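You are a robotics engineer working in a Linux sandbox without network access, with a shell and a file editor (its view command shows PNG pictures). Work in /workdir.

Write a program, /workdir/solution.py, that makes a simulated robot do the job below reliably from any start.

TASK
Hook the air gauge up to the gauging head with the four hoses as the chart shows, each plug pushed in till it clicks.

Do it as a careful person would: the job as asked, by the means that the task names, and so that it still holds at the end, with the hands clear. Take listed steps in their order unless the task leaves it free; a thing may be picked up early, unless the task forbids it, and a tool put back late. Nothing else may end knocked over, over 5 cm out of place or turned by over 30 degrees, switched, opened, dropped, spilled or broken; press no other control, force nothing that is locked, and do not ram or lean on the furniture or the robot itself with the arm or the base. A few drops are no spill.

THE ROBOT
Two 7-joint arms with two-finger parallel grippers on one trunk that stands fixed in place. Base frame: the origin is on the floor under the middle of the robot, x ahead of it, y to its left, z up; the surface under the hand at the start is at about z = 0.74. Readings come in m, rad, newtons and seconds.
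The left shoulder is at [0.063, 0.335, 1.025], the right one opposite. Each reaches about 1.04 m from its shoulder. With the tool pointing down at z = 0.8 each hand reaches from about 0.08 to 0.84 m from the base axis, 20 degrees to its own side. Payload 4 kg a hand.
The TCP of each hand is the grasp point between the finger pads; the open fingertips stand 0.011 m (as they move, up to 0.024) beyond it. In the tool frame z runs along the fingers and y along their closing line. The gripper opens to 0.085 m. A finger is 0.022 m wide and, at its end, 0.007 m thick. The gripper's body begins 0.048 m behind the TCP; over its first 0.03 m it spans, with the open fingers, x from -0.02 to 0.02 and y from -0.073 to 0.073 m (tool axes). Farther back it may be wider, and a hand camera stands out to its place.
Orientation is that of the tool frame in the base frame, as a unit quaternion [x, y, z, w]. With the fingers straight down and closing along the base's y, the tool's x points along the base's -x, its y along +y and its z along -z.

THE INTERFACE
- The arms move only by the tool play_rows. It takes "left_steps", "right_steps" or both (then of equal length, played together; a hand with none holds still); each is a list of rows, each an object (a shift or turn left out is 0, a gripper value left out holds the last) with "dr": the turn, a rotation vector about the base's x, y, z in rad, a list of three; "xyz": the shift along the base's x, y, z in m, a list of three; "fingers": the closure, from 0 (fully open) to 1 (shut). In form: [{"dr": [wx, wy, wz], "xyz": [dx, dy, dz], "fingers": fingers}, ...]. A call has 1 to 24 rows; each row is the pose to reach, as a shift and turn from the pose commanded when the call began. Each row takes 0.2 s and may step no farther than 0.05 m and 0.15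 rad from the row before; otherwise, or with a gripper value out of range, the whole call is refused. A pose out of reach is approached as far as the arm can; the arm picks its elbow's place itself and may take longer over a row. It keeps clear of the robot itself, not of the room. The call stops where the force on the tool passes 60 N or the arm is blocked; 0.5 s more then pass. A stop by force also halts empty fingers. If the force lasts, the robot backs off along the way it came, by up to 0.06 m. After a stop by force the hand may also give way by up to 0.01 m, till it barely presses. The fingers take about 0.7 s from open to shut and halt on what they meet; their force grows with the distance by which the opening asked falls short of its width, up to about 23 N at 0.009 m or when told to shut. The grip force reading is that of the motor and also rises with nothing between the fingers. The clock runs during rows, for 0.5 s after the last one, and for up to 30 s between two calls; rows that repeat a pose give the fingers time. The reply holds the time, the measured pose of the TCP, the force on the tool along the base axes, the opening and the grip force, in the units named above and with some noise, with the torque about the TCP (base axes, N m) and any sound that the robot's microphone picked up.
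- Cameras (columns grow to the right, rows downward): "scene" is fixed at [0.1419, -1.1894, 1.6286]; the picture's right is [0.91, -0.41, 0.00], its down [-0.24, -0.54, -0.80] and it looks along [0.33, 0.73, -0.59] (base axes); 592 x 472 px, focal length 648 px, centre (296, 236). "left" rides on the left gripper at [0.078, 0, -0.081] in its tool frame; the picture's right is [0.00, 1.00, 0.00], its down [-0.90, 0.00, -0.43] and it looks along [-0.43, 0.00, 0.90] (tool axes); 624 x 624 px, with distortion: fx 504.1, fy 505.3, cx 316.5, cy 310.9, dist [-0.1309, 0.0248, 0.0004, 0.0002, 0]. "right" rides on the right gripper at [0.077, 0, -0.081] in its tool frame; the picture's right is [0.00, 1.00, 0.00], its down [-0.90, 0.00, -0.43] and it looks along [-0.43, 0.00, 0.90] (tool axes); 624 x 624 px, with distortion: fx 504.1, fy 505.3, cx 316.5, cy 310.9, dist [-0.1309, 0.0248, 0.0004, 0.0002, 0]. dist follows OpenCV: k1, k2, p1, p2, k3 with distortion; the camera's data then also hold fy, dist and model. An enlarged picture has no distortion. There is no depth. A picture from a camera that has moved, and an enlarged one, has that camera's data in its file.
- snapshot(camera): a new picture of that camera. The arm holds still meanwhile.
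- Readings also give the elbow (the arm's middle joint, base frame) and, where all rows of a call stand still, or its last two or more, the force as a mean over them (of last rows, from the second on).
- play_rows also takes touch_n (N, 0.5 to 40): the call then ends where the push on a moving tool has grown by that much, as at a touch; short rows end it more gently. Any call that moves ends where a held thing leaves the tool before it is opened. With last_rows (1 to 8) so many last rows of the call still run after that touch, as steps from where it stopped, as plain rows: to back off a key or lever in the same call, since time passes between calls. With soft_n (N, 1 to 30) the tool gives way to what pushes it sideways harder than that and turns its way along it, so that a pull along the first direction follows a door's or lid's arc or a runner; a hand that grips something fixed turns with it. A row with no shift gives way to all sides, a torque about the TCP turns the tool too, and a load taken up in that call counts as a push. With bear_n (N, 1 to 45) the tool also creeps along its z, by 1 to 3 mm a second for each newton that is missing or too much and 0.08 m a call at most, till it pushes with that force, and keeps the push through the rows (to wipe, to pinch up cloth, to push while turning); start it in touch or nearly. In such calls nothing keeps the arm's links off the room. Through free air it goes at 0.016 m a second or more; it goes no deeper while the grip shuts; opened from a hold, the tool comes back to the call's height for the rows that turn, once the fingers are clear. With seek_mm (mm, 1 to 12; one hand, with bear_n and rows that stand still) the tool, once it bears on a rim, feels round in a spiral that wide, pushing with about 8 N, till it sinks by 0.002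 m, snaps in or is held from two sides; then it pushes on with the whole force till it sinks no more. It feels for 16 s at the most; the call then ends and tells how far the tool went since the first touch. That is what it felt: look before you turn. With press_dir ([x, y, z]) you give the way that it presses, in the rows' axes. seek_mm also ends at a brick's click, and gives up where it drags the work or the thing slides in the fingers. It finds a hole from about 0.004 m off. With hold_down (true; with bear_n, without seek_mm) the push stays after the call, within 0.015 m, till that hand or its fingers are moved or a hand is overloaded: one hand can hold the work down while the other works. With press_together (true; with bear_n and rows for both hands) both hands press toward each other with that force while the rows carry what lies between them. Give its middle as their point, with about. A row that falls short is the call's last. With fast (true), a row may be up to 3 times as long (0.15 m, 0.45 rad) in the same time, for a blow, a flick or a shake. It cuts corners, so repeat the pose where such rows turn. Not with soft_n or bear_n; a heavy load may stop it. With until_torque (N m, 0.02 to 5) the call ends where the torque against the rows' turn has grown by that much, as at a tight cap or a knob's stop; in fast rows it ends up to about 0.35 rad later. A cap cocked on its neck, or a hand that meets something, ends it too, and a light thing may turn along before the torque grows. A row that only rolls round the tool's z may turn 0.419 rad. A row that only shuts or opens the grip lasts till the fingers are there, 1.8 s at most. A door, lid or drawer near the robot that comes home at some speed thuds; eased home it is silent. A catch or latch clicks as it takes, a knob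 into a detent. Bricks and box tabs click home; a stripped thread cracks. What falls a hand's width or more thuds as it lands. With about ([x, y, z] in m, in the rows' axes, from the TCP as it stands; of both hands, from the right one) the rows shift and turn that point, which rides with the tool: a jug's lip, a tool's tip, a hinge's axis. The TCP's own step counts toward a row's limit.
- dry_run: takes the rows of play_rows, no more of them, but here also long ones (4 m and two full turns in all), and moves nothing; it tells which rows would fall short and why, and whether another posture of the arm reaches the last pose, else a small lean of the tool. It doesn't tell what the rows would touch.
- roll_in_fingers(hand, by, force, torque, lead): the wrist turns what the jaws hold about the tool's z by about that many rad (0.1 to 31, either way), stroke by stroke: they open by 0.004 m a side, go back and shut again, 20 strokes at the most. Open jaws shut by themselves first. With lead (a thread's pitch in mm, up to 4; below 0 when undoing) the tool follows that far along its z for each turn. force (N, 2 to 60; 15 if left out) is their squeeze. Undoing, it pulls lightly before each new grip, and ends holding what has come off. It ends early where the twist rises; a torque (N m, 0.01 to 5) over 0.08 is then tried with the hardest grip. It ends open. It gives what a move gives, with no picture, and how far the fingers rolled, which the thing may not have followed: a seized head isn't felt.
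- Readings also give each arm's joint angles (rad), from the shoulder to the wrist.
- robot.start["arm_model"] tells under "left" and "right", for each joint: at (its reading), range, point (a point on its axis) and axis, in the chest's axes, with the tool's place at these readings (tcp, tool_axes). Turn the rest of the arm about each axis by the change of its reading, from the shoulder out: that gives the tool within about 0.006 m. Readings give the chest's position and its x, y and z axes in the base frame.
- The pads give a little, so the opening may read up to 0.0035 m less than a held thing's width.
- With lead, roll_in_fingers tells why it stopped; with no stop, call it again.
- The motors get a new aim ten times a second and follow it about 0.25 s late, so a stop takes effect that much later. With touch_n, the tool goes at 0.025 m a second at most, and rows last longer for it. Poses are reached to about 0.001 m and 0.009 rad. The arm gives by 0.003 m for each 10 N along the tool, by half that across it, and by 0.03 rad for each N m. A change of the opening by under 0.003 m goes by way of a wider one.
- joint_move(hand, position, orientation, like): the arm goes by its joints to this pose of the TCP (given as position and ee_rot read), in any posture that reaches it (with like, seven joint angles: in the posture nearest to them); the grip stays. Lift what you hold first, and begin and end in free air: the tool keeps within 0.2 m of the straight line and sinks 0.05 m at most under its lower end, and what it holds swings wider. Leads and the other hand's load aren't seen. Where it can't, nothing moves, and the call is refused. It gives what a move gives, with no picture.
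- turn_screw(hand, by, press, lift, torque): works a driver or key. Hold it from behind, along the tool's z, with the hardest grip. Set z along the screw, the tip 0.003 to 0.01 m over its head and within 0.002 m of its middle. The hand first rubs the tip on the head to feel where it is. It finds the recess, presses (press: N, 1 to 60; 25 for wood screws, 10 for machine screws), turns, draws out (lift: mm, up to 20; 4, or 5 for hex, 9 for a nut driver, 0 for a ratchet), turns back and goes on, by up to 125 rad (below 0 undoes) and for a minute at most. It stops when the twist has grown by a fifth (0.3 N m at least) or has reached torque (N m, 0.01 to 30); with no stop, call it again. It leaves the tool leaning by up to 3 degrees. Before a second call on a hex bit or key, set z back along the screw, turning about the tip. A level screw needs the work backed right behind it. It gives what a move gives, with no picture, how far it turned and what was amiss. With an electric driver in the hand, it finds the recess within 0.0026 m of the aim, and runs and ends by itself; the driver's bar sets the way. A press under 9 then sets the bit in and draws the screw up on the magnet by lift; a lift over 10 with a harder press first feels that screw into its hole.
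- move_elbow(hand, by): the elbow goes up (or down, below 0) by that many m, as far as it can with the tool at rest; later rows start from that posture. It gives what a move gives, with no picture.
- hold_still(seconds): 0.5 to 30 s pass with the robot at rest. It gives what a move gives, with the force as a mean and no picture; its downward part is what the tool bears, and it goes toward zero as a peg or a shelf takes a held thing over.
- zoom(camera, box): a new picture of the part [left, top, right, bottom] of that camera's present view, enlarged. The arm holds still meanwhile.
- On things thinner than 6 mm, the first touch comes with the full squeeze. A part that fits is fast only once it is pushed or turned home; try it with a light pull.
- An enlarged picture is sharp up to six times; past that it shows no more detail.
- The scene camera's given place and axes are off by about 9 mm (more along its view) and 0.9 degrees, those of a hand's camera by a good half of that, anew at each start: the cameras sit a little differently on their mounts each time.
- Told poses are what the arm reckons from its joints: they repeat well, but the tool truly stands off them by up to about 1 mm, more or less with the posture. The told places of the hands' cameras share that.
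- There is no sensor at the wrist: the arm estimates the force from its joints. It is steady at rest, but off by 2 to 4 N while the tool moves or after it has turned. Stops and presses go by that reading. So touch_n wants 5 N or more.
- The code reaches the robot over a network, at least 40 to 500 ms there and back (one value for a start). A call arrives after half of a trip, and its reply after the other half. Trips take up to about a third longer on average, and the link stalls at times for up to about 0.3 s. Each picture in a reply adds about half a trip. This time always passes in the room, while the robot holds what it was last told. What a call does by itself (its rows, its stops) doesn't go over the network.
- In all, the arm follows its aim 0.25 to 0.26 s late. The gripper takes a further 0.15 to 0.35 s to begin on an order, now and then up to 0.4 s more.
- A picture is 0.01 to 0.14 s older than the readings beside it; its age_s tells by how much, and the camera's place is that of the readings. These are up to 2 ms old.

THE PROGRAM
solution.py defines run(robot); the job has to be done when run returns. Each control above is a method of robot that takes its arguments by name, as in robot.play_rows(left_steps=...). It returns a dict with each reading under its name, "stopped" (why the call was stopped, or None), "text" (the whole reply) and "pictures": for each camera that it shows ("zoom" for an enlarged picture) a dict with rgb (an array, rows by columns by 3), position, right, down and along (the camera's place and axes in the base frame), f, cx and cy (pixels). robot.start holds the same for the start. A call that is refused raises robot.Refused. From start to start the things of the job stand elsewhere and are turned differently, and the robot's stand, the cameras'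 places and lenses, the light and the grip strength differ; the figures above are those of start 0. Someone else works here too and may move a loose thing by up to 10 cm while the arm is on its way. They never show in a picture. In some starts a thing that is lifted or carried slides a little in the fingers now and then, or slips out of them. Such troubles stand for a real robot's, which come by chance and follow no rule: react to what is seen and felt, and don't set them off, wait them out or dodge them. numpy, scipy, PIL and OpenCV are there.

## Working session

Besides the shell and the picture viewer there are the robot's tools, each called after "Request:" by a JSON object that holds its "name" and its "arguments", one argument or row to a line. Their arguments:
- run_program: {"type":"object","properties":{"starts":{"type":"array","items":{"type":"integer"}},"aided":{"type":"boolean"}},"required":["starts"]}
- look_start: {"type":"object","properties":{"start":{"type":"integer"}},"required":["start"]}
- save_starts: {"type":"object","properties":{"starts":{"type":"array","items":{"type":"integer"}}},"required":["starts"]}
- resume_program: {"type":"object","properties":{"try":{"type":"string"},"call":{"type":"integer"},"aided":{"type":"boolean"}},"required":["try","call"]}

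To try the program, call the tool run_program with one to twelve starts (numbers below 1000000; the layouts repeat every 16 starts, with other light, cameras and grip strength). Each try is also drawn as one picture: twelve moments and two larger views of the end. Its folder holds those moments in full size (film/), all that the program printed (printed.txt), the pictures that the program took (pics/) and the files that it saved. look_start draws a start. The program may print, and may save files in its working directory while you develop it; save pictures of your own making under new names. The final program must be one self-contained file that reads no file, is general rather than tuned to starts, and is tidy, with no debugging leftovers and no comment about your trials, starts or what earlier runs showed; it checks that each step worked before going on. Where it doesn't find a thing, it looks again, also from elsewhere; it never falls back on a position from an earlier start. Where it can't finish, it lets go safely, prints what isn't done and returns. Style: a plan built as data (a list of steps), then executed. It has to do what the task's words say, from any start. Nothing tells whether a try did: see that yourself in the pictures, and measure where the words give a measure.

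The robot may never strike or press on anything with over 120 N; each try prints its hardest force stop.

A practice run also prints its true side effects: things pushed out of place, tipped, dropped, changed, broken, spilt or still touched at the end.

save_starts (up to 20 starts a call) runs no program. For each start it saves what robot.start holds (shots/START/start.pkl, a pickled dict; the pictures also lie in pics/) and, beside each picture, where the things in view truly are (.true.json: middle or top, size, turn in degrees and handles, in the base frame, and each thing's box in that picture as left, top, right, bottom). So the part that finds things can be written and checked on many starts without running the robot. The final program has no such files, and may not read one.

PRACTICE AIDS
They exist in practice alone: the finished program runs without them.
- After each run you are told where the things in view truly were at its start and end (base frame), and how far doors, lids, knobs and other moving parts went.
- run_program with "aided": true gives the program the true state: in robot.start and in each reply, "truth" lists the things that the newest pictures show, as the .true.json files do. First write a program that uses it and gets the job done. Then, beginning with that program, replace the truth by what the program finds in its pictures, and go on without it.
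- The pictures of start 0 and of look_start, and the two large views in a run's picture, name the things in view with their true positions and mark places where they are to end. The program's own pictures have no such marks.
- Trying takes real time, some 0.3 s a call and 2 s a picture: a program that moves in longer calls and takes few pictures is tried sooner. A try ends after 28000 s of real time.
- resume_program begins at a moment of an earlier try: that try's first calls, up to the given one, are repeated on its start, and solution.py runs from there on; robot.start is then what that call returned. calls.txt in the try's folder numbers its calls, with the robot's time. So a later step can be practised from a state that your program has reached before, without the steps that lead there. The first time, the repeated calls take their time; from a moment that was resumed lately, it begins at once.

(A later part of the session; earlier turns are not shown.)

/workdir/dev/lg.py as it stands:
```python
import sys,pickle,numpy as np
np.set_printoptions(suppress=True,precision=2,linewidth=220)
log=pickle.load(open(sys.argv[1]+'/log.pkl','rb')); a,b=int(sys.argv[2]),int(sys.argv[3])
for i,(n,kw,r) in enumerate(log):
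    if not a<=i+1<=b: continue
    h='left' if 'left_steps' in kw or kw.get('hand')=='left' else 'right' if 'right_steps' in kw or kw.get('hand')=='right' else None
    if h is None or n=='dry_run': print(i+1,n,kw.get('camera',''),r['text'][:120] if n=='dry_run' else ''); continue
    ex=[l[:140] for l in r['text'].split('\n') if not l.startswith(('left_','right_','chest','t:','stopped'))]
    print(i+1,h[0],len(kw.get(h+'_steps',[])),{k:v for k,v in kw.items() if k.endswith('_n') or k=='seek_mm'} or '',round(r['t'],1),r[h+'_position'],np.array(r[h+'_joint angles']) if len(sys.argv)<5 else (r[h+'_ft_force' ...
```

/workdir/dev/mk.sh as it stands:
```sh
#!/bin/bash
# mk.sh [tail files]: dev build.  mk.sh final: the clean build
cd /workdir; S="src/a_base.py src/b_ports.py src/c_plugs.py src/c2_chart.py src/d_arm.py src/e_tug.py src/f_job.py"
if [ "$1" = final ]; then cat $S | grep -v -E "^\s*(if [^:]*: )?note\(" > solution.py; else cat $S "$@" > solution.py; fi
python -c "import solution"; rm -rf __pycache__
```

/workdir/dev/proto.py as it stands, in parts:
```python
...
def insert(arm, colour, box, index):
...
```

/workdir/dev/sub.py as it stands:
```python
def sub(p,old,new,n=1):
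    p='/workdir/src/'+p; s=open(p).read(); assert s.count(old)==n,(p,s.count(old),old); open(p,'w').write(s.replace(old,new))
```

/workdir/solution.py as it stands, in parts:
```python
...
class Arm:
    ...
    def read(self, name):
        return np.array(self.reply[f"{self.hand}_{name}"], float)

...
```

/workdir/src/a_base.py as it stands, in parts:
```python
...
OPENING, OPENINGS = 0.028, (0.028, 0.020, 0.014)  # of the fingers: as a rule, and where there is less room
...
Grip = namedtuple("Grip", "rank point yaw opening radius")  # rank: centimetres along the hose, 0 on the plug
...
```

```bash
cd /workdir && cat src/d_arm.py src/e_tug.py
```

```text
def between(poses, step):
    """The way through the poses in even steps, without the first. A pose is (TCP position, tool axes)."""
    way = []
    for (p0, a0), (p1, a1) in zip(poses, poses[1:]):
        turn = Rot.from_matrix(a1 @ a0.T).as_rotvec()
        count = int(np.ceil(max(np.linalg.norm(p1 - p0) / step, np.linalg.norm(turn) / 0.12)))
        way += [(p0 + (p1 - p0) * (k + 1) / count, Rot.from_rotvec(turn * (k + 1) / count).as_matrix() @ a0)
                for k in range(count)]
    return way


def raised(pose, by):
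    return pose[0] + by * UP, pose[1]


def tool_yaw(axes):
    return yaw_of(np.cross(axes[:, 1], UP))


def aimed_at(target, axes, distance):
    """The pose with those axes in which the hand camera has the target in the middle of its picture."""
    return target - axes @ (CAMERA_AT + distance * CAMERA_ALONG), axes


def on_bench(point, yaw, lean):
    """The pose in which the fingertips touch the bench on both sides of that point."""
    axes = tool_axes(yaw, lean)
    height = BENCH_Z + FINGERTIP * np.cos(lean) + PAD_HALF * np.sin(lean)
    return at_height(point - HELD_AT[2] * axes[:, 2], height), axes


def grip_place(plug, shift=0.0):
    """Point, yaw and lean for a grip on the plug: the usual one, or one that much nearer to its tip."""
    return plug.place([HELD_AT[0] + shift, 0, 0]), plug.yaw, LEAN - (plug.dip if plug.dip > 0.1 else 0)


def usual_hold(colour):
    """A plug as it is meant to sit in the fingers, in the tool frame."""
    return Plug(colour, HELD_AT, tool_axes(0, LEAN).T, held=True)


def at_port(box, port, held, out, roll):
    """The pose that holds the plug in line with the port, so far out from home."""
    axes = tool_axes(box.yaw, LEAN, roll)
    axes = Rot.align_vectors([box.inward], [axes @ held.axis])[0].as_matrix() @ axes
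    return port - (SHOULDER + out) * box.inward - axes @ held.centre, axes


def hand_shape(opening):
    """Points on the outside of the fingers, the camera and the wrist, in the tool frame."""
    z = np.arange(0.024, -0.075, -0.007)
    knuckle = opening / 2 + 0.032
    half_x = np.where(z > -0.013, PAD_HALF, 0.02)
    half_y = np.interp(-z, [-0.024, 0.028, 0.05], [opening / 2 + 0.007, knuckle, max(0.067, knuckle)])
    fingers = [np.c_[x * half_x, y * half_y, z] for x in (-1, 1) for y in np.linspace(-1, 1, 9)]
    wrist = [0.05 * heading(turn) - back * UP
             for turn in np.arange(0, 6.28, 0.4) for back in np.arange(0.075, 0.37, 0.03)]
    camera = [CAMERA_AT + corner for corner in product((-0.03, 0.03), (-0.03, 0, 0.03), (-0.08, -0.03, 0.03))]
    return np.vstack(fingers + wrist + camera + [(-0.056, y, -0.1) for y in (-0.02, 0.02)])


class Arm:
    """One arm with its hand camera, and the instruments where that camera found them."""

    def __init__(self, robot, hand):
        self.robot, self.hand, self.side, self.reply = robot, hand, SIDE[hand], robot.start
        self.shoulder = np.array([0.063, 0.335 * self.side, 1.025])
        self.rest = np.array([0.42, 0.55 * self.side, 1.05]), tool_axes(0, 0.35)
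        self.mount, self.gain, self.boxes = np.zeros(6), None, {}
        self.put_down_at = None  # while it holds something: a pose on the bench where it can let go of it

    # Sensing

    def read(self, name):
        return np.array(self.reply[f"{self.hand}_{name}"], float)

    @property
    def pose(self):
        return self.read("position"), Rot.from_quat(self.read("ee_rot")).as_matrix()

    def is_at(self, pose):
        position, axes = self.pose
        return np.linalg.norm(position - pose[0]) < 0.006 and Rot.from_matrix(axes @ pose[1].T).magnitude() < 0.04

    def holds(self, radius):
        return -0.0038 < self.read("opening") - 2 * radius < 0.002 and self.read("grip_force") > 8

    def heard_click(self):
        return any(word in (self.reply.get("heard") or "") for word in ("snap", "click"))

    def look(self):
        picture = self.robot.snapshot(camera=self.hand)["pictures"][self.hand]
        if self.gain is None:
            self.gain = grey_gain(picture["rgb"])
        return View(picture, self.mount, self.gain)

    def look_from(self, pose):
        """The view from that pose, or None if the hand can't get there."""
        return self.look() if self.fits(pose, self.read("opening"), 0.015) and self.travel(pose) else None

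    def look_at_fingertips(self):
        picture = self.robot.zoom(camera=self.hand, box=[187, 300, 447, 560])["pictures"]["zoom"]
        return View(picture, self.mount, self.gain)

    # Where it can go

    def stretch(self, pose):
        return np.linalg.norm(pose[0] - WRIST * pose[1][:, 2] - self.shoulder)

    def reaches(self, pose):
        return 0.262 < self.stretch(pose) < 0.722 and -2.7 < self.side * tool_yaw(pose[1]) < 1.6

    def clearance(self, pose, shape, trailing=False):
        """How far the hand, and with trailing the hose that hangs from it, is from the instruments and the chart."""
        points = pose[0] + shape @ pose[1].T
        if trailing:
            points = np.vstack([points, at_height(pose[0], BENCH_Z)])
        return min((box.distances(points).min() for box in self.boxes.values()), default=1.0)

    def fits(self, pose, opening, margin=0.004):
        return self.reaches(pose) and self.clearance(pose, hand_shape(opening)) > margin

    def roll_for(self, link, held):
        """The roll about the held plug with which it can push it home in the link's port, or None."""
        box, shape, costs = self.boxes[link.box], hand_shape(OPENING), {}
        for roll in np.arange(-0.6, 0.61, 0.05):
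            home, waiting = (at_port(box, box.port(link.index), held, out, roll) for out in (0, STANDOFF + 0.014))
            room = self.clearance(home, shape)
            if self.reaches(home) and self.reaches(waiting) and room > 0.0025:
                costs[roll] = abs(roll) + 12 * max(0, self.stretch(home) - 0.67) + 60 * max(0, 0.008 - room)
        return min(costs, key=costs.get, default=None)

    def route(self, goal, trailing):
        """The shortest way to the goal that is in reach and clear: up, along (maybe before the instruments), down."""
        start, shape = self.pose, hand_shape(self.read("opening"))
        first, last = (raised(pose, max(0, CARRY_Z - pose[0][2])) for pose in (start, goal))
        margin = min(0.025, *(self.clearance(pose, shape, trailing) - 0.002 for pose in (start, goal)))
        lane = min((box.port(i)[0] for box in self.boxes.values() for i in (0, 3)), default=0.5) - 0.09

        def detours(position, axes):
            return [[]] + [[(np.array([lane, position[1] + out * self.side, position[2]]),
                             tool_axes(tool_yaw(axes) / 2))] for out in (0, 0.1)]

        ways = [between([start, first, *a, *b, last, goal], 0.04) for a, b in product(detours(*first), detours(*last))]
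        for way in sorted(ways, key=len):
            if (all(map(self.reaches, way)) or not self.reaches(start)) and all(
                    self.clearance(pose, shape, trailing) > margin for pose in way):
                return way
        return None

    # Moving

    def play(self, rows, **options):
        self.reply = self.robot.play_rows(**{f"{self.hand}_steps": rows}, **options)

    def open_to(self, width):
        self.play([{"fingers": float(np.clip(1 - width / FULL_OPENING, 0, 1))}])

    def shift(self, direction, distances, **options):
        """Goes along a line, by these distances from the pose last commanded."""
        self.play([{"xyz": (direction * distance).tolist()} for distance in distances], **options)

    def press(self, force, axes):
        """Corrects its aim toward pushing with that force and no other, and toward those tool axes."""
        shift = (force + self.read("ft_force")) / STIFFNESS
        turn = 0.7 * Rot.from_matrix(axes @ self.pose[1].T).as_rotvec()
        self.play([{"xyz": shift.tolist(), "dr": turn.tolist()}] * 3)

    def follow(self, way, **options):
        position, axes = self.pose
        self.play([{"xyz": (p - position).tolist(), "dr": Rot.from_matrix(a @ axes.T).as_rotvec().tolist()}
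                   for p, a in way], **options)
        return not self.reply["stopped"] and self.is_at(way[-1]) and np.linalg.norm(self.read("ft_force")) < 14

    def go(self, *poses, step=0.02, **options):
        """Goes straight through the poses and comes to rest. Tells whether it got there."""
        way = between([self.pose, *poses], step) + [poses[-1]] * 2
        return all(self.follow(way[first:first + 24], **options) for first in range(0, len(way), 24))

    def keep_elbow_out(self):
        position, axes = self.pose
        line = unit(position - WRIST * axes[:, 2] - self.shoulder)
        top = unit(UP - line * line[2])
        up, out = np.array([top, self.side * np.cross(top, line)]) @ (self.read("elbow") - self.shoulder)
        if out > 0 and abs(np.arctan2(out, up) - ELBOW_OUT) > 0.25:
            rise = top[2] * (np.hypot(up, out) * np.cos(ELBOW_OUT) - up)
            self.reply = self.robot.move_elbow(hand=self.hand, by=float(rise))

    def travel(self, goal, trailing=False):
        """Goes to the goal round what stands on the bench. Tells whether it got there."""
        way = self.route(goal, trailing) if self.reaches(goal) else None
        if way is None:
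            note('EV no route', self.hand, goal[0].round(3))
            return False
        for first in range(0, len(way), 6):
            if self.pose[0][2] > CARRY_Z - 0.04:
                self.keep_elbow_out()
            if not self.follow(way[first:first + 6] + ([goal] * 2 if first + 6 >= len(way) else [])):
                note('EV travel failed', self.hand, goal[0].round(3), self.read('ft_force'))
                return False
        return True

    def come_down(self, pose):
        """From over the pose, feels its way down. Tells whether it touched the bench and nothing higher."""
        for _ in range(2):
            depth = self.pose[0][2] - pose[0][2]
            free = np.linspace(0, depth - 0.012, 15)[1:] if depth > 0.016 else []
            self.shift(-UP, np.r_[free, np.linspace(max(depth - 0.010, 0.002), depth + 0.006, 9)], touch_n=8)
            if self.pose[0][2] < pose[0][2] + 0.003:
                self.shift(UP, [0.001])
                return True
        return False

    def grip(self, pose, opening, radius):
        """From over the pose, comes down and shuts on a thing of that radius. If it gets none, it goes up again."""
        self.open_to(opening)
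        if self.go(raised(pose, self.pose[0][2] - pose[0][2])) and self.come_down(pose):
            self.open_to(0)
            note('grip', self.pose[0][2] - pose[0][2], self.read('opening'), self.read('grip_force'))
            if self.holds(radius):
                self.put_down_at = pose
                return True
        note('grip failed', self.pose[0][2] - pose[0][2])
        self.let_go(opening)
        return False

    def let_go(self, opening=OPENING):
        """Opens the fingers, draws them back and opens them wide, so that no hose stays hooked on them."""
        self.open_to(opening)
        self.put_down_at = None
        position, axes = self.pose
        self.go((position - 0.045 * axes[:, 2], axes))
        self.open_to(FULL_OPENING)

    def put_down(self):
        """Lays what it may still hold on the bench, and lets go."""
        if self.put_down_at is not None:
            if self.read("opening") > 0.002:
                self.travel(raised(self.put_down_at, 0.04), trailing=True)
                self.come_down(raised(self.put_down_at, 0.002))
            self.let_go()

    def park(self):
        """Goes aside, where it is out of the other arm's way, and makes sure of its posture."""
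        if not self.is_at(self.rest) and not self.travel(self.rest):
            position, axes = self.pose
            self.go((at_height(position, max(position[2], 1.1)), axes), self.rest, step=0.04)
        if np.abs(self.read("joint angles") - POSTURE).max() > 1.0:
            self.reply = self.robot.joint_move(hand=self.hand, position=self.rest[0].tolist(), like=POSTURE,
                                               orientation=Rot.from_matrix(self.rest[1]).as_quat().tolist())
        if not self.is_at(self.rest):
            raise Trouble(f"the {self.hand} arm did not get out of the way")


def free_opening(arm, view, point, yaw, lean, radius, margin=0.0012):
    """The widest opening with which the fingers can come down round a thing of that radius there, or None."""
    return next((opening for opening in OPENINGS if opening > 2 * radius + 0.005
                 and arm.fits(on_bench(point, yaw, lean), opening)
                 and finger_room(view, point, yaw, radius, opening, margin)), None)


def tug_grips(arm, view, plug, hose, spent):
    """Free grips on the plug or on its hose, not at the spent places; the nearest to the plug and roomiest first."""
    places = [(0, plug.place([along, 0, 0]), plug.yaw, radius) for along, radius in TUG_PLACES if plug.agreement > 0]
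    places += [(k, hose[k], yaw_of(hose[k - 1] - hose[k + 1]), HOSE_RADIUS) for k in range(2, len(hose) - 1)
               if colour_at([view], hose[k - 1:k + 2], plug.colour).min() > 0.5]
    grips = []
    for rank, point, yaw, radius in places:
        if gaps(np.reshape(spent, (-1, 3)), point).min(initial=1.0) < (0.025 if rank else 0.008):
            continue
        yaw = np.arctan(np.tan(yaw))
        roomy, tight = (free_opening(arm, view, point, yaw, 0, max(radius, 0.004), margin) for margin in (0.004, 0.001))
        if tight:
            grips.append((rank + 6 * (roomy is None), Grip(rank, point, yaw, roomy or tight, radius)))
    return [grip for _, grip in sorted(grips, key=lambda pair: pair[0])]


def dragged(chain, by):
    """Where a limp chain of points comes to lie when its last point is drawn by that shift."""
    chain = np.array(chain)
    lengths = np.linalg.norm(np.diff(chain, axis=0), axis=1)
    for _ in range(12):
        chain[-1] += by / 12
        for k in reversed(range(len(lengths))):
            chain[k] = chain[k + 1] + lengths[k] * unit(chain[k] - chain[k + 1])
    return chain


def hose_points(view, colours):
    """Points of the bench where a hose or plug of those colours shows."""
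    x, y = np.meshgrid(np.arange(0.15, 0.9, 0.004), np.arange(-0.7, 0.7, 0.004))
    grid = np.stack([x, y, np.full_like(x, BENCH_Z)], -1)
    return grid[clutter_at([view], grid, colours)]


def openness(takers, view, clutter, plug):
    """Up to 1: how freely one of those arms could take the plug if it lay there."""
    pose, shape = on_bench(*grip_place(plug)), hand_shape(OPENING)
    reach = max((min(arm.clearance(pose, shape) / 0.03, (2.1 - abs(arm.side * plug.yaw + 0.35)) / 0.8)
                 for arm in takers if arm.reaches(pose)), default=0.0)
    room = gaps(clutter, plug.centre).min(initial=1.0) / 0.045
    edge = min(plug.centre[0] - SAFE_X, SAFE_Y - abs(plug.centre[1])) / 0.07
    return min(reach, room, edge, 1.0 if view.shows_clear(plug.centre) else 0.7)


def plan_tug(arm, takers, view, plug, seated, spent):
    """A grip, a lift and the pose to draw it to, so that the plug comes to lie where a taker gets at it; or None.

    seated: by colour, a plug that is in its port. Those hoses stand off the bench, so the hand passes over them."""
    hose, anchor = follow_hose([view], plug, 44), seated.get(plug.colour)
    body = np.array([at_height(plug.place([along, 0, 0]), hose[0, 2]) for along in (0.025, 0.012, 0, -0.012)])
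    riders = hose_points(view, lying_over([view], plug))  # they come along, unless the hose is drawn lengthwise
    grips, options = tug_grips(arm, view, plug, hose, spent), []
    for order, grip in enumerate(grips[:7:3]):
        moving = np.vstack([body, hose[:grip.rank + 12]])
        staying, standing = (points[gaps(points, moving) > 0.015]
                             for points in (hose_points(view, COLOURS), hose_points(view, seated)))
        start = on_bench(grip.point, grip.yaw, 0)
        for way, length in product(np.arange(0, 6.28, np.pi / 6), (0.05, 0.09, 0.14, 0.2)):
            by = length * heading(way)
            goal, path = grip.point + by, np.linspace(grip.point, grip.point + by, 12)
            if goal[0] < min(SAFE_X, grip.point[0]) or anchor and np.linalg.norm(goal - anchor.centre) > max(
                    HOSE_LENGTH - 0.08 - 0.01 * grip.rank, np.linalg.norm(grip.point - anchor.centre)):
                continue
            clutter = np.vstack([staying, riders + by - plug.axis * (by @ plug.axis)])
            limp = dragged(np.vstack([body[2], hose[:grip.rank + 1]]), by)
            if_limp = openness(takers, view, clutter, level_plug(plug.colour, limp[0], yaw_of(limp[0] - limp[1])))
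            snags = np.any(gaps(staying, path[2:]) < 0.012)
            lift = 0.08 if np.any(gaps(standing, path) < 0.06) else 0.025
            for turn in (0, -0.7, 0.7, -1.4, 1.4) if grip.rank < 4 else (0, -0.7, 0.7):
                end = on_bench(goal, grip.yaw + turn, 0)
                if all(arm.fits(pose, grip.opening) for pose in between([start, end], 0.05)):
                    spin = Rot.from_euler("z", turn).as_matrix()
                    if_stiff = openness(takers, view, clutter, plug.carried(goal - spin @ grip.point, spin))
                    outlook = [if_stiff] * (grip.rank < 16) + [if_limp] * (grip.rank >= 4)
                    cost = 1.5 * length + 0.25 * abs(turn) + 0.04 * grip.rank + 0.3 * snags + 0.1 * order
                    options.append((2 * np.mean(outlook) + min(outlook) - cost, grip, lift, end))
    best = max(options, key=lambda option: option[0], default=None)
    note('tug', len(hose), [g.rank for g in grips[:8]], plug.centre.round(3), round(plug.yaw, 2), best and (round(best[0], 2), best[1].rank, best[1].point.round(3), best[1].opening, best[1].radius, best[2], (best[3][0] - best[1].point).round(3)[:2], round(tool_yaw(best[3][1]) - best[1].yaw, 2)))
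    return best and best[1:]
```

```bash
cd /workdir && cat src/f_job.py
```

```text
class Job:
    """What is known about the bench, and the actions that the plan is made of."""

    def __init__(self, robot):
        self.arms = [Arm(robot, hand) for hand in SIDE]
        self.boxes = self.arms[0].boxes
        self.labels = {name: [[], [], [], []] for name in PORT_NAMES}
        self.chart, self.links = {}, []
        self.home, self.loose = set(), {}  # links whose plug is clicked home; plugs that sit loose in a link's port
        self.last_seen = {}

    def use(self, arm):
        """Clears the bench for this arm."""
        for other in self.arms:
            if other is not arm:
                other.park()
        return arm

    def nearest_first(self, arms, point):
        return sorted(arms, key=lambda arm: -arm.side * point[1])

    def port_of(self, link):
        return self.boxes[link.box].port(link.index)

    def takers(self, link):
        """The arms that can push a plug into the link's port."""
        return [arm for arm in self.arms if arm.roll_for(link, usual_hold(link.colour)) is not None]

    def open_links(self):
        return [link for link in self.links if link not in self.home]

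    # Getting to know the bench

    def get_ready(self, arm):
        position, axes = arm.pose
        arm.go((np.array([arm.rest[0][0], position[1], max(position[2], 1.1)]), axes), arm.rest, step=0.04)
        arm.park()

    def survey(self, arm):
        """Finds both instruments, and calibrates the hand camera on their ports."""
        views, found = [], {}
        for x, y, lean in OVERVIEWS:
            view = self.use(arm).look_from((np.array([x, y * arm.side, 0.98]), tool_axes(0, lean)))
            if view:
                views.append(view)
                found = {**find_boxes(view), **found}
                arm.boxes.update(found)
            if len(found) == 2:
                break
        else:
            raise Trouble("the gauge and the head were not both found")
        gap = (found["gauge"].port(3) + found["head"].port(0)) / 2
        near = max(found.values(), key=lambda box: arm.side * box.middle[1]).middle
        for distance in (0.26, 0.31):
            for target, angles in [(gap, angles) for angles in CALIBRATION_ANGLES] + [(near, (0, 0.25, 0))]:
                pose = aimed_at(target + 0.015 * UP, tool_axes(*angles), distance)
                if arm.fits(pose, FULL_OPENING, 0.03) and arm.travel(pose):
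                    views.append(arm.look())
            for _ in range(2):
                arm.mount, found, spread = adjust(views, found, arm.mount)
            arm.boxes.update(found)
            note('survey', len(views), arm.mount, spread, {n: (b.middle, round(b.yaw, 3)) for n, b in found.items()})
            if spread < 0.0015:
                break
        else:
            raise Trouble("the hand camera could not be calibrated")
        for name, box in found.items():
            self.labels[name] = [old + new for old, new in zip(self.labels[name], port_labels(views, box))]

    def study_chart(self):
        for arm, (y, yaw, lean) in product(self.arms[::-1], CHART_VIEWS):
            view = self.use(arm).look_from((np.array([0.45, y * arm.side, 1.05]), tool_axes(yaw * arm.side, lean)))
            reading = view and read_chart(view, self.labels)
            note('chart', reading and (reading[0], reading[1].middle))
            if reading:
                self.chart = reading[0]
                for each in self.arms:
                    each.boxes["chart"] = reading[1]
                return
        raise Trouble("the chart could not be read")

    def look_out(self, arm, lookout):
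        x, y, yaw, lean = lookout
        return self.use(arm).look_from((np.array([x, y * arm.side, 1.03]), tool_axes(yaw * arm.side, lean)))

    def order_hoses(self):
        """Hoses that lie on others come first, then those before the ports; each with its nearer port first."""
        over, seen = {colour: set() for colour in COLOURS}, {colour: [] for colour in COLOURS}
        for arm in self.arms[::-1]:
            views = [view for view in (self.look_out(arm, lookout) for lookout in LOOKOUTS[:3]) if view]
            for view, colour in product(views, COLOURS):
                for plug in self.free_plugs(view, colour, SURE):
                    over[colour] |= lying_over(views, plug)
                    seen[colour].append(plug.centre)
        front = (self.boxes["gauge"].middle + self.boxes["head"].middle) / 2 - [0.15, 0, 0]
        self.last_seen = {colour: min(seen[colour], key=lambda p: abs(p[1]), default=front) for colour in COLOURS}
        left = sorted(COLOURS, key=lambda colour: np.linalg.norm(self.last_seen[colour] - front))
        note('order', over, self.last_seen)
        while left:
            colour = min(left, key=lambda c: len(over[c].intersection(left)))
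            left.remove(colour)
            self.links += sorted((Link(colour, *port) for port in self.chart[colour].items()),
                                 key=lambda link: abs((self.port_of(link) - self.last_seen[colour])[1]))

    # Taking a plug

    @property
    def seated(self):
        """For each colour that has one, a plug that is in its port."""
        return {link.colour: seated_plug(link.colour, self.boxes[link.box], link.index)
                for link in [*self.home, *self.loose]}

    def free_plugs(self, view, colour, least, near=None):
        """The plugs of that colour that the view shows with that agreement, without one that is in its port."""
        def is_free(plug):
            sight = np.linspace(plug.centre, view.at, 200)
            return all(box.distances(sight).min() > 0 for box in self.boxes.values()) and not (
                seated and np.linalg.norm(sight - seated.centre, axis=1).min() < 0.015)

        seated = self.seated.get(colour)
        return [plug for plug in lying_plugs(view, colour, near) if plug.agreement > least and is_free(plug)]

    def find(self, colour):
        """Free plugs of that colour: looks where one was last seen, then all over the bench, then along the hose."""
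        def rank(place):
            arm, lookout = place
            distance = np.hypot(lookout[0] + 0.08 - hint[0], lookout[1] * arm.side - hint[1])
            return arm.side * hint[1] < 0, lookout in MORE_LOOKOUTS, distance

        hint, glimpses = self.last_seen[colour], []
        for arm, lookout in sorted(product(self.arms, LOOKOUTS + MORE_LOOKOUTS), key=rank):
            view = self.look_out(arm, lookout)
            plugs = self.free_plugs(view, colour, LIKELY) if view else []
            note('find', arm.hand, lookout, [(p.centre.round(3), round(p.yaw, 2), round(p.agreement, 2)) for p in plugs])
            if any(plug.agreement > SURE for plug in plugs):
                return plugs
            glimpses += plugs
            if len(glimpses) > 1 and gaps(glimpses[-1].centre[None], [p.centre for p in glimpses[:-1]]) < 0.015:
                return glimpses[-1:]
        seated = self.seated.get(colour)
        if seated and not glimpses:
            arm = self.use(self.nearest_first(self.arms, seated.centre)[0])
            view = arm.look_from((np.array([0.38, seated.centre[1], 1.17]), tool_axes(0, -0.1)))
            glimpses = [plug for plug in [view and hose_end(view, seated)] if plug]
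            note('EV hose end', [(end.centre.round(3), round(end.yaw, 2)) for end in glimpses])
        if not glimpses:
            raise Trouble("the plug was not found")
        return glimpses

    def could_be_buried(self, plug):
        """Whether the plug lies where the hoses come out of the ports."""
        return plug.agreement > SURE and min(np.linalg.norm(plug.centre - self.port_of(link))
                                             for link in self.links) < 0.1

    def same_plug(self, view, plug):
        """That plug in a new view, if it shows about where it was; or None."""
        plugs = self.free_plugs(view, plug.colour, LIKELY, plug.centre)
        return min(plugs, key=lambda other: np.linalg.norm(other.centre - plug.centre), default=None)

    def take(self, arm, plug):
        """Looks at the plug from close by and takes it, if the fingers have room. Tells whether it holds it."""
        self.use(arm).open_to(OPENING)
        for _ in range(3):
            if not arm.travel(raised(on_bench(*grip_place(plug)), HOVER)):
                return False
            view = arm.look()
            before, plug = plug, self.same_plug(view, plug)
            note('hover', plug and (plug.centre.round(4), round(plug.yaw, 2), round(plug.agreement, 2)))
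            if plug is None or not arm.fits(on_bench(*grip_place(plug)), OPENINGS[1]):
                return False
            self.last_seen[plug.colour] = plug.centre
            if np.linalg.norm(plug.centre - before.centre) < 0.012 and plug.axis @ before.axis > 0.98:
                for place in (grip_place(plug, shift) for shift in (0, -0.004, 0.002)):
                    opening = free_opening(arm, view, *place, PLUG_RADIUS)
                    if opening:
                        return arm.grip(on_bench(*place), opening, PLUG_RADIUS)
                return False
            note('EV moved', (plug.centre - before.centre).round(3))
        return False

    def tug(self, link, plug, spent):
        """Draws a plug that can't be taken where it lies into the open. Tells whether it found a way to try."""
        for back, arm in product((0.0, 0.08, 0.16), self.nearest_first(self.arms, plug.centre)):
            position, axes = aimed_at(plug.centre - back * plug.axis, tool_axes(0, 0, 0.15 * arm.side), 0.34)
            pose = np.array([np.clip(position[0], 0.33, 0.68), position[1], 1.0]), axes
            view = arm.fits(pose, FULL_OPENING, 0.015) and self.use(arm).look_from(pose)
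            if not view:
                continue
            plug = self.same_plug(view, plug) or plug
            plan = plan_tug(arm, self.takers(link), view, plug, self.seated, spent)
            if not plan:
                continue
            grip, lift, end = plan
            start = on_bench(grip.point, grip.yaw, 0)
            spent.append(grip.point)
            arm.open_to(grip.opening)
            if arm.travel(raised(start, HOVER)) and arm.grip(start, grip.opening, grip.radius):
                arm.go(raised(start, lift), raised(end, lift), raised(end, 0.003), touch_n=8)
                self.last_seen[link.colour] = plug.centre + arm.pose[0] - start[0]
                arm.let_go(grip.opening)
            return True
        return False

    def take_from_port(self, link):
        """Takes hold of a plug that sits loose in its port and draws it out. Gives the arm that has it, or None."""
        plug, held = self.loose.pop(link), usual_hold(link.colour)
        arm = self.use(self.nearest_first(self.takers(link), plug.centre)[0])
        box = arm.boxes[link.box]
        pose = at_port(box, plug.centre + SHOULDER * box.inward, held, 0, arm.roll_for(link, held))
        self.last_seen[link.colour] = plug.centre
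        arm.open_to(OPENING)
        if arm.travel((pose[0] - 0.045 * pose[1][:, 2], pose[1])) and arm.go(pose, step=0.01):
            arm.open_to(0)
            note('EV from port', arm.read('opening'))
            if arm.holds(PLUG_RADIUS):
                arm.put_down_at = on_bench(plug.centre - 0.09 * box.inward, box.yaw, LEAN)
                arm.shift(-box.inward, np.arange(0.004, 0.033, 0.004))
                return arm
            arm.let_go()
        return None

    def fetch(self, link, tried):
        """Gets a plug of the link's colour into a hand that can bring it to the port, and gives that arm.

        tried: places where taking a plug as it lies has not worked."""
        takers, spent, thorough = self.takers(link), [], True
        if not takers:
            raise Trouble("the port is out of reach")
        arm = self.take_from_port(link) if link in self.loose else None
        if arm:
            return arm
        for attempt in range(10):
            found = sorted(self.find(link.colour), key=lambda plug: np.linalg.norm(plug.centre - self.port_of(link)))
            plugs = [plug for plug in found if thorough and attempt < 5 and self.could_be_buried(plug)] or found
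            chances = [(arm, plug) for plug in plugs for arm in self.nearest_first(takers, plug.centre)
                       if arm.fits(on_bench(*grip_place(plug)), OPENINGS[1]) and plug.agreement > 0
                       and all(np.linalg.norm(plug.centre - place) > 0.01 for place in tried)]
            if chances:
                arm, plug = chances[0]
                if self.take(arm, plug):
                    return arm
                note('take', arm.hand, 'failed')
                tried.append(plug.centre)
            elif self.tug(link, max(plugs, key=lambda plug: plug.agreement), spent):
                tried.clear()
            elif len(plugs) < len(found):
                thorough = False
            else:
                break
        raise Trouble("the plug could not be taken")

    # Plugging in

    def push_home(self, arm, box, port, held):
        """With the plug lined up before the port, enters and pushes straight till it clicks. Tells whether it did."""
        def out():
            position, axes = arm.pose
            return box.inward @ (port - position - axes @ held.centre) - SHOULDER

        axes = arm.pose[1]
        arm.shift(box.inward, np.arange(0.002, out() - 0.003, 0.002), touch_n=12)
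        note('enter', round(out(), 4), arm.read('ft_force'), bool(arm.reply['stopped']))
        for force in PUSHES:
            if arm.heard_click() or not (-0.004 < out() < 0.0095 and arm.holds(PLUG_RADIUS)):
                break
            arm.press(force * box.inward, axes)
            note('press', force, round(out(), 4), arm.read('ft_force'), arm.reply.get('heard'))
        clicked = arm.heard_click()
        note('push', 'snap' if clicked else 'none')
        arm.press(np.zeros(3), axes)
        return clicked

    def plug_in(self, arm, link):
        """Carries the held plug to its port, pushes it in and lets go. Tells whether it clicked."""
        box, held = arm.boxes[link.box], usual_hold(link.colour)
        port, roll, aims = box.port(link.index), arm.roll_for(link, held), list(AIMS)
        if not arm.travel(at_port(box, port, held, STANDOFF, roll), trailing=True):
            return False
        for _ in AIMS:
            if not arm.holds(PLUG_RADIUS):
                break
            (position, axes), view = arm.pose, arm.look_at_fingertips()
            seen = held_plug(view, held.carried(position, axes))
            expected, held = held, seen.carried(-axes.T @ position, axes.T)
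            ring = locate_ring(view, box, link.index, size=0.0055, reach=0.006)
            port, roll = port if ring is None else ring, arm.roll_for(link, held)
            note('held', held.centre * 1000, round(np.degrees(np.arcsin((tool_axes(0, LEAN) @ held.axis)[2])), 1), round(seen.agreement, 2), None if ring is None else (ring - box.port(link.index)) * 1000, roll and round(roll, 2))
            if seen.agreement < 0.5 or roll is None or held.centre[2] > FINGERTIP + 0.001:
                break
            if np.linalg.norm(held.centre - expected.centre) < 0.005 and held.axis @ expected.axis > 0.995:
                aim = port + np.array(aims.pop(0)) @ [box.leftward, UP]
                if arm.go(at_port(box, aim, held, TIP - SHOULDER + 0.003, roll), step=0.012) \
                        and self.push_home(arm, box, port, held):
                    arm.let_go()
                    return True
                arm.shift(-box.inward, np.arange(0.004, 0.025, 0.004))
            if not arm.go(at_port(box, port, held, STANDOFF, roll), step=0.012):
                break
        return False

    def inspect(self, arm, links):
        """Looks at the ports of these links on one instrument till it can tell what is in each, and notes that.

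        Gives the links that it could not tell about."""
        box = arm.boxes[links[0].box]
        for angles in PORT_ANGLES:
            target = np.mean([box.port(link.index) for link in links], 0) - 0.01 * box.inward
            view = self.use(arm).look_from(aimed_at(target, tool_axes(box.yaw, *angles), 0.23))
            states = {link: port_state(view, link.colour, box, link.index) for link in links if view}
            for link, (state, plug) in states.items():
                if state != 'home': note('EV port', link.colour, link.box, state)
                if state:
                    self.home.discard(link)
                    self.loose.pop(link, None)
                    links = [other for other in links if other != link]
                if state == "home":
                    self.home.add(link)
                elif state == "loose":
                    self.loose[link] = plug
            if not links:
                break
        return links

    def connect(self, link):
        for attempt in range(5):
            arm = self.fetch(link, tried=[self.last_seen[link.colour]] if attempt in (2, 4) else [])
            if self.plug_in(arm, link):
                self.home.add(link)
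                if port_state(arm.look(), link.colour, arm.boxes[link.box], link.index)[0] != "home":
                    self.inspect(arm, [link])
            else:
                if not arm.holds(PLUG_RADIUS):
                    self.last_seen[link.colour] = arm.pose[0]
                arm.put_down()
                if self.inspect(arm, [link]):
                    self.relocate(link.box)
            if link in self.home:
                return
        raise Trouble("the plug did not click home")

    def relocate(self, name):
        """Surveys anew if that instrument no longer stands where it did."""
        arm = self.nearest_first(self.arms, self.boxes[name].middle)[0]
        for x, y, lean in OVERVIEWS[:2]:
            view = self.use(arm).look_from((np.array([x, y * arm.side, 0.98]), tool_axes(0, lean)))
            box = view and find_boxes(view).get(name)
            if box and np.linalg.norm(box.middle - arm.boxes[name].middle) > 0.008:
                note('EV relocate')
                for each in self.arms:
                    each.boxes[name] = box
                    self.survey(each)
                return

    def check_ports(self):
        for name, arm in zip(PORT_NAMES, self.arms):
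            self.inspect(arm, [link for link in self.links if link.box == name])

    def clear_hands(self):
        for arm in sorted(self.arms, key=lambda arm: arm.is_at(arm.rest)):
            arm.put_down()
            arm.park()


def describe(link):
    return f"plug the {link.colour} hose into port {PORT_NAMES[link.box][link.index]} of the {link.box}"


def preparation(job):
    return ([Step(f"get the {arm.hand} arm ready", job.get_ready, [arm]) for arm in job.arms]
            + [Step(f"survey the instruments with the {arm.hand} camera", job.survey, [arm]) for arm in job.arms]
            + [Step("read the chart", job.study_chart, []), Step("choose the order", job.order_hoses, [])])


def connection(job):
    return ([Step(describe(link), job.connect, [link]) for link in job.open_links()]
            + [Step("check all ports", job.check_ports, [])])


def execute(step, robot):
    """Does the step, and tells whether it worked."""
    note('STEP', step.words)
    try:
        step.action(*step.arguments)
        return True
    except (Trouble, robot.Refused) as trouble:
        print(f"Could not {step.words}: {trouble}.")
        return False


def run(robot):
    job = Job(robot)
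    clear_hands = Step("clear the hands", job.clear_hands, [])
    prepared = all(execute(step, robot) or execute(step, robot) for step in preparation(job))
    for _ in range(ROUNDS):
        for step in connection(job) if prepared and job.open_links() else []:
            if not execute(step, robot):
                execute(clear_hands, robot)
    execute(clear_hands, robot)
    undone = [describe(link) for link in job.open_links()] if prepared else ["connect the hoses"]
    print(f"Not done: {'; '.join(undone)}." if undone else "All eight plugs are home.")
```

```bash
cd /workdir && cat dev/proxy.py && cat dev/dig.py && python -m pyflakes --version; dev/mk.sh dev/proxy.py && python - <<'E'
import ast,re,collections
src=open('solution.py').read()
t=ast.parse(src)
names=collections.Counter(re.findall(r'[A-Za-z_]\w*',src))
for n in ast.walk(t):
    if isinstance(n,(ast.FunctionDef,ast.ClassDef)) and names[n.name]<2: print('unused',n.name)
for n in t.body:
    if isinstance(n,ast.Assign):
        for x in ast.walk(n.targets[0]):
            if isinstance(x,ast.Name) and names[x.id]<2: print('unused',x.id)
E
```

```text
import pickle, time
np.set_printoptions(suppress=True, precision=4, linewidth=250)
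class Proxy:
    def __init__(s, robot):
        s.r=robot; s.start=robot.start; s.Refused=robot.Refused; s.log=[]; s.n=0; s.lines=[]; s.t=0
    def __getattr__(s, name):
        f=getattr(s.r,name)
        def call(**kw):
            r=f(**kw); s.n+=1; s.t=r.get('t',s.t)
            s.log.append((name,kw,r))
            if r.get('stopped') and 'as much as was asked' not in r['stopped']: note('!STOP', r['stopped'][:160])
            if r.get('heard') and r['heard']!='snap': note('!heard', r['heard'])
            if 'out of reach' in r['text']: note('!short', [l for l in r['text'].split('\n') if 'out of reach' in l][0][:170])
            return r
        return call
def note(*a):
    import re
    P.lines.append('[%d %.0f] '%(P.n,P.t)+re.sub(r'array|np\.float64','',' '.join(str(x) for x in a)))
_run=run
def run(robot):
    global P
    P=Proxy(robot)
    try: _run(P)
    finally:
        open('notes.txt','w').write('\n'.join(P.lines)+'\n')
        pickle.dump(P.log, open('log.pkl','wb'))
_call=Proxy.__getattr__
def _guard(s,name):
    if s.t>2200: raise SystemError('too long')
    return _call(s,name)
Proxy.__getattr__=_guard
import sys,re,glob,numpy as np
# digest of notes: only the unusual
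for d in sys.argv[1:]:
    L=open(d+'/notes.txt').read().split('\n')
    grips=[float(l.split()[-1]) for l in L if re.match(r'\[\d+ \d+\] grip [-\d]',l)]
    ev=[]; agree=[]; outs=[]; forces=[]; last=None; helds=[]
    for l in L:
        m=re.match(r'\[(\d+) (\d+)\] (.*)',l)
        if not m: continue
        n,b=m.group(1),m.group(3); T=m.group(2)
        if b.startswith('press'): last=int(b.split()[1])
        if b.startswith('push snap'): forces.append(last); last=None
        if b.startswith('push') and 'snap' not in b: ev.append(n+':nosnap')
        elif b.startswith('!'): ev.append(n+':'+b[:70])
        elif b.startswith('tug'): ev.append(n+":tug"+("(none)" if b.endswith("None") else "r"+re.search(r"\(\(-?[\d.]+\), (\d+)",b).group(1)))
        elif b.startswith('grip failed'): ev.append(n+':gripfail')
        elif b.startswith('take') and 'held' not in b: ev.append(n+':'+b[5:])
        elif b.startswith('chart None'): ev.append(n+':chart?')
        elif b.startswith('port'): w=b.split(); agree.append(float(w[-1])); outs.append(float(w[4]))
        elif b.startswith('enter') and b.endswith('True'): ev.append(n+':enterstop')
        elif b.startswith('EV'): ev.append(n+':'+b[3:])
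    print(d[5:], 'T',T,'grip %.0f'%np.median(grips) if grips else '', 'F',max([f or 0 for f in forces],default=0),'port n%d ag>=%.2f out %.1f..%.1f'%(len(agree),min(agree),min(outs)*1e3,max(outs)*1e3) if agree else '','|', '; '.join(ev))
python3.13: No module named pyflakes
```

```bash
cd /workdir && python - <<'E'
import sys; sys.path.insert(0,'dev')
from sub import sub
sub('src/e_tug.py', "            grips.append((rank + 6 * (roomy is None), Grip(rank, point, yaw, roomy or tight, radius)))",
"            cost = rank + (roomy != OPENING) + 5 * (roomy is None)\n            grips.append((cost, Grip(rank, point, yaw, roomy or tight, radius)))")
E
dev/mk.sh dev/proxy.py
```

```text
Traceback (most recent call last):
  File "<stdin>", line 3, in <module>
  File "/workdir/dev/sub.py", line 2, in sub
    p='/workdir/src/'+p; s=open(p).read(); assert s.count(old)==n,(p,s.count(old),old); open(p,'w').write(s.replace(old,new))
                           ~~~~^^^
FileNotFoundError: [Errno 2] No such file or directory: '/workdir/src/src/e_tug.py'
```

Request:
{"name": "run_program", "arguments": {
  "starts": [56,45,46,47],
  "aided": true
}}

```text
start 56: the program ran to its end; ended at 660 s after 354 calls; force stops 0; side effects: none; picture: runs/018_start56/film.png
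truly, at the start (base frame, m): red hose middle [0.359, -0.271, 0.743]; red plug middle [0.496, -0.212, 0.747], turned -77.0 degrees; red plug middle [0.509, -0.277, 0.747], turned -81.0 degrees; blue hose middle [0.326, 0.517, 0.743]; blue plug middle [0.475, 0.501, 0.747], turned -108.0 degrees; blue plug middle [0.456, 0.441, 0.747], turned -108.0 degrees; yellow hose middle [0.324, 0.293, 0.743]; yellow plug middle [0.468, 0.335, 0.747], turned -86.0 degrees; yellow plug middle [0.472, 0.272, 0.747], turned -86.0 degrees; green hose middle [0.506, -0.335, 0.744]; green plug middle [0.649, -0.374, 0.747], turned -114.0 degrees; green plug middle [0.631, -0.413, 0.747], turned -114.0 degrees; air gauge middle [0.606, 0.169, 0.9], turned -84.0 degrees; gauging head middle [0.596, -0.072, 0.816], turned -85.0 degrees
truly, at the end (base frame, m): red hose middle [0.424, 0.061, 0.767]; red plug middle [0.516, 0.235, 0.78], turned -83.0 degrees; blue hose middle [0.392, 0.091, 0.759]; blue plug middle [0.521, 0.186, 0.78], turned -84.0 degrees; yellow hose middle [0.426, -0.011, 0.762]; yellow plug middle [0.525, 0.136, 0.78], turned -83.0 degrees; green hose middle [0.395, 0.033, 0.764]; green plug middle [0.531, 0.087, 0.78], turned -84.0 degrees
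All eight plugs are home.

start 45: the program ran to its end; ended at 601 s after 355 calls; force stops 0; side effects: none; picture: runs/018_start45/film.png
truly, at the start (base frame, m): red hose middle [0.531, -0.315, 0.743]; red plug middle [0.67, -0.259, 0.747], turned -81.0 degrees; red plug middle [0.679, -0.323, 0.747], turned -75.0 degrees; blue hose middle [0.542, 0.378, 0.747]; blue plug middle [0.665, 0.461, 0.747], turned -70.0 degrees; blue plug middle [0.687, 0.401, 0.747], turned -69.0 degrees; yellow hose middle [0.466, 0.382, 0.743]; yellow plug middle [0.616, 0.385, 0.747], turned -101.0 degrees; yellow plug middle [0.603, 0.321, 0.747], turned -101.0 degrees; green hose middle [0.478, -0.407, 0.744]; green plug middle [0.585, -0.303, 0.747], turned -61.0 degrees; green plug middle [0.627, -0.369, 0.747], turned -64.0 degrees; gauging head middle [0.595, -0.117, 0.816], turned -89.0 degrees; air gauge middle [0.618, 0.118, 0.9], turned -86.0 degrees
truly, at the end (base frame, m): red hose middle [0.442, 0.021, 0.77]; red plug middle [0.53, 0.185, 0.78], turned -84.0 degrees; blue hose middle [0.406, 0.02, 0.762]; blue plug middle [0.511, -0.044, 0.78], turned -89.0 degrees; blue plug middle [0.533, 0.136, 0.78], turned -85.0 degrees; yellow hose middle [0.423, -0.052, 0.765]; yellow plug middle [0.537, 0.086, 0.78], turned -85.0 degrees; green hose middle [0.397, -0.019, 0.755]; green plug middle [0.512, -0.094, 0.78], turned -90.0 degrees; green plug middle [0.541, 0.036, 0.78], turned -85.0 degrees
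All eight plugs are home.

start 46: the program ran to its end; ended at 519 s after 322 calls; force stops 0; side effects: none; picture: runs/018_start46/film.png
truly, at the start (base frame, m): red hose middle [0.445, -0.175, 0.743]; red plug middle [0.591, -0.21, 0.747], turned -116.0 degrees; red plug middle [0.563, -0.268, 0.747], turned -116.0 degrees; blue hose middle [0.656, 0.495, 0.743]; blue plug middle [0.803, 0.465, 0.747], turned -114.0 degrees; blue plug middle [0.777, 0.406, 0.747], turned -114.0 degrees; yellow hose middle [0.437, 0.381, 0.743]; yellow plug middle [0.586, 0.397, 0.747], turned -96.0 degrees; yellow plug middle [0.579, 0.333, 0.747], turned -96.0 degrees; green hose middle [0.587, -0.353, 0.743]; green plug middle [0.707, -0.263, 0.747], turned -66.0 degrees; green plug middle [0.733, -0.322, 0.747], turned -66.0 degrees; air gauge middle [0.681, 0.166, 0.9], turned -92.0 degrees
truly, at the end (base frame, m): red hose middle [0.544, 0.069, 0.768]; red plug middle [0.601, 0.244, 0.78], turned -91.0 degrees; blue hose middle [0.508, 0.079, 0.775]; blue plug middle [0.66, 0.011, 0.78], turned -91.0 degrees; blue plug middle [0.598, 0.194, 0.78], turned -92.0 degrees; yellow hose middle [0.521, 0.001, 0.769]; yellow plug middle [0.596, 0.144, 0.78], turned -92.0 degrees; green hose middle [0.498, -0.001, 0.782]; green plug middle [0.595, 0.094, 0.78], turned -92.0 degrees
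All eight plugs are home.

start 47: the program ran to its end; ended at 681 s after 349 calls; force stops 0; side effects: none; picture: runs/018_start47/film.png
truly, at the start (base frame, m): red hose middle [0.434, -0.308, 0.744]; red plug middle [0.584, -0.296, 0.747], turned -98.0 degrees; red plug middle [0.574, -0.359, 0.747], turned -96.0 degrees; blue hose middle [0.459, 0.405, 0.743]; blue plug middle [0.606, 0.431, 0.747], turned -92.0 degrees; blue plug middle [0.604, 0.367, 0.747], turned -92.0 degrees; yellow hose middle [0.586, 0.353, 0.744]; yellow plug middle [0.734, 0.328, 0.747], turned -112.0 degrees; yellow plug middle [0.71, 0.269, 0.747], turned -112.0 degrees; green hose middle [0.605, -0.361, 0.743]; green plug middle [0.752, -0.389, 0.747], turned -113.0 degrees; green plug middle [0.727, -0.448, 0.747], turned -113.0 degrees; air gauge middle [0.69, 0.059, 0.9], turned -89.0 degrees; gauging head middle [0.724, -0.17, 0.816], turned -89.0 degrees
truly, at the end (base frame, m): red hose middle [0.527, -0.041, 0.769]; red plug middle [0.642, -0.196, 0.78], turned -90.0 degrees; red plug middle [0.605, 0.132, 0.78], turned -87.0 degrees; blue hose middle [0.497, -0.026, 0.772]; blue plug middle [0.639, -0.096, 0.78], turned -90.0 degrees; blue plug middle [0.606, 0.083, 0.78], turned -89.0 degrees; yellow hose middle [0.511, -0.103, 0.769]; yellow plug middle [0.641, -0.246, 0.78], turned -91.0 degrees; yellow plug middle [0.607, 0.033, 0.78], turned -89.0 degrees; green hose middle [0.492, -0.107, 0.786]; green plug middle [0.641, -0.147, 0.78], turned -89.0 degrees; green plug middle [0.607, -0.017, 0.78], turned -88.0 degrees
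All eight plugs are home.
```

```bash
cd /workdir && python dev/dig.py runs/018_* && python - <<'E'
import sys; sys.path.insert(0,'dev')
from sub import sub
sub('e_tug.py', "            grips.append((rank + 6 * (roomy is None), Grip(rank, point, yaw, roomy or tight, radius)))",
"            cost = rank + (roomy != OPENING) + 5 * (roomy is None)\n            grips.append((cost, Grip(rank, point, yaw, roomy or tight, radius)))")
E
dev/mk.sh dev/proxy.py; cp -r src /tmp/src_v3
```

```text
018_start45 T 595 grip 40 F 19 port n16 ag>=0.81 out -0.6..1.8 | 114:right failed; 119:tugr0; 320:!short left hand out of reach, approached as far as the arm can: row 1
018_start46 T 512 grip 31 F 19 port n16 ag>=0.80 out -0.4..1.4 | 
018_start47 T 674 grip 42 F 19 port n16 ag>=0.73 out -0.3..1.6 | 87:right failed; 92:tugr0
018_start56 T 650 grip 43 F 19 port n16 ag>=0.76 out -0.0..1.4 | 224:right failed; 230:tugr0
```

View /workdir/runs/018_start56/film.png

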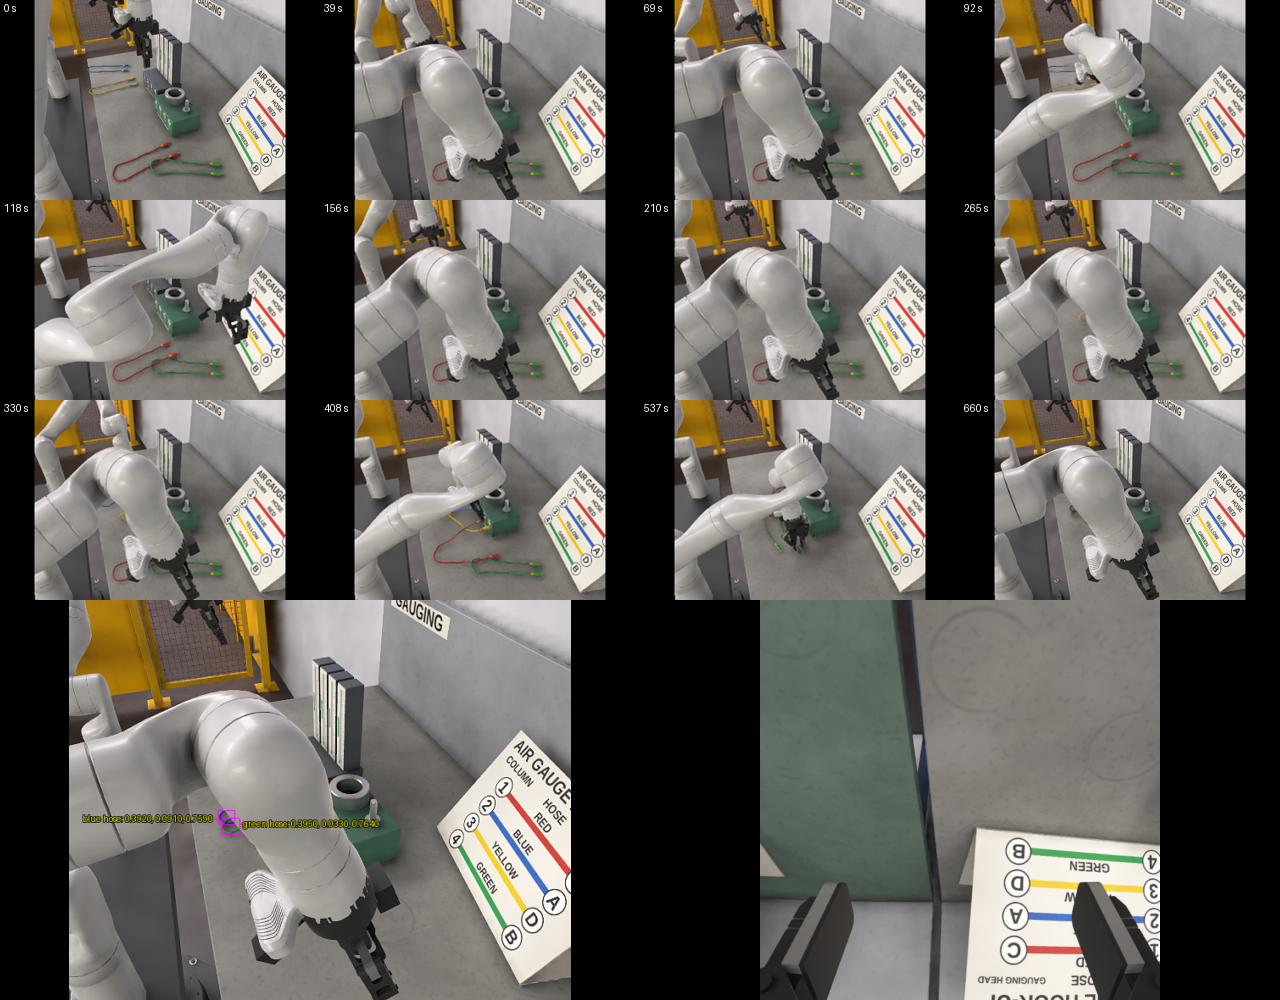

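```bash
cd /workdir && python - <<'E'
import sys; sys.path.insert(0,'dev')
from sub import sub
sub('f_job.py', "    except (Trouble, robot.Refused) as trouble:", "    except (Trouble, robot.Refused, ValueError) as trouble:  # ValueError: a fit that had nothing to go on")
E
dev/mk.sh final; wc -l solution.py; awk 'length>120' solution.py; grep -n -i -E "note|print|debug|open\(|truth|pickle|start [0-9]" solution.py; grep -n "short" runs/018_start45/notes.txt; python dev/lg.py runs/018_start45 316 322 | cut -c1-260
```

```text
1350 solution.py
1255:        """Looks at the ports of these links on one instrument till it can tell what is in each, and notes that.
1336:        print(f"Could not {step.words}: {trouble}.")
1350:    print(f"Not done: {'; '.join(undone)}." if undone else "All eight plugs are home.")
107:[320 544] !short left hand out of reach, approached as far as the arm can: row 1
316 l 1  537.4 [0.3801, 0.1203, 1.0296] [-0.33  0.74 -1.72  1.74 -2.32 -1.54 -1.46]  ["left joints allow a turn about the tool's z of: [4.887, -2.094]"]
317 l 6  539.2 [0.3601, 0.1517, 0.9504] [-0.25  0.62 -1.42  1.95 -2.33 -1.3  -2.18]  ["left joints allow a turn about the tool's z of: [5.76, -1.222]"]
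318 l 0  540.5 [0.3601, 0.1517, 0.9496] [-0.25  0.79 -1.6   1.96 -2.21 -1.47 -2.33]  
319 l 6  542.4 [0.3397, 0.1848, 0.8702] [-0.08  0.69 -1.16  2.08 -2.27 -1.19 -2.96]  ["left joints allow a turn about the tool's z of: [6.283, -0.873]"]
320 l 0  543.7 [0.3397, 0.1845, 0.8701] [-0.13  0.8  -1.31  2.08 -2.19 -1.31 -3.06]  ['left hand out of reach, approached as far as the arm can: row 1']
321 l 3  544.9 [0.3403, 0.1843, 0.8436] [-0.07  0.79 -1.17  2.11 -2.17 -1.19 -3.06]  ["left joints allow a turn about the tool's z of: [6.283, -0.873]"]
322 snapshot left 
```

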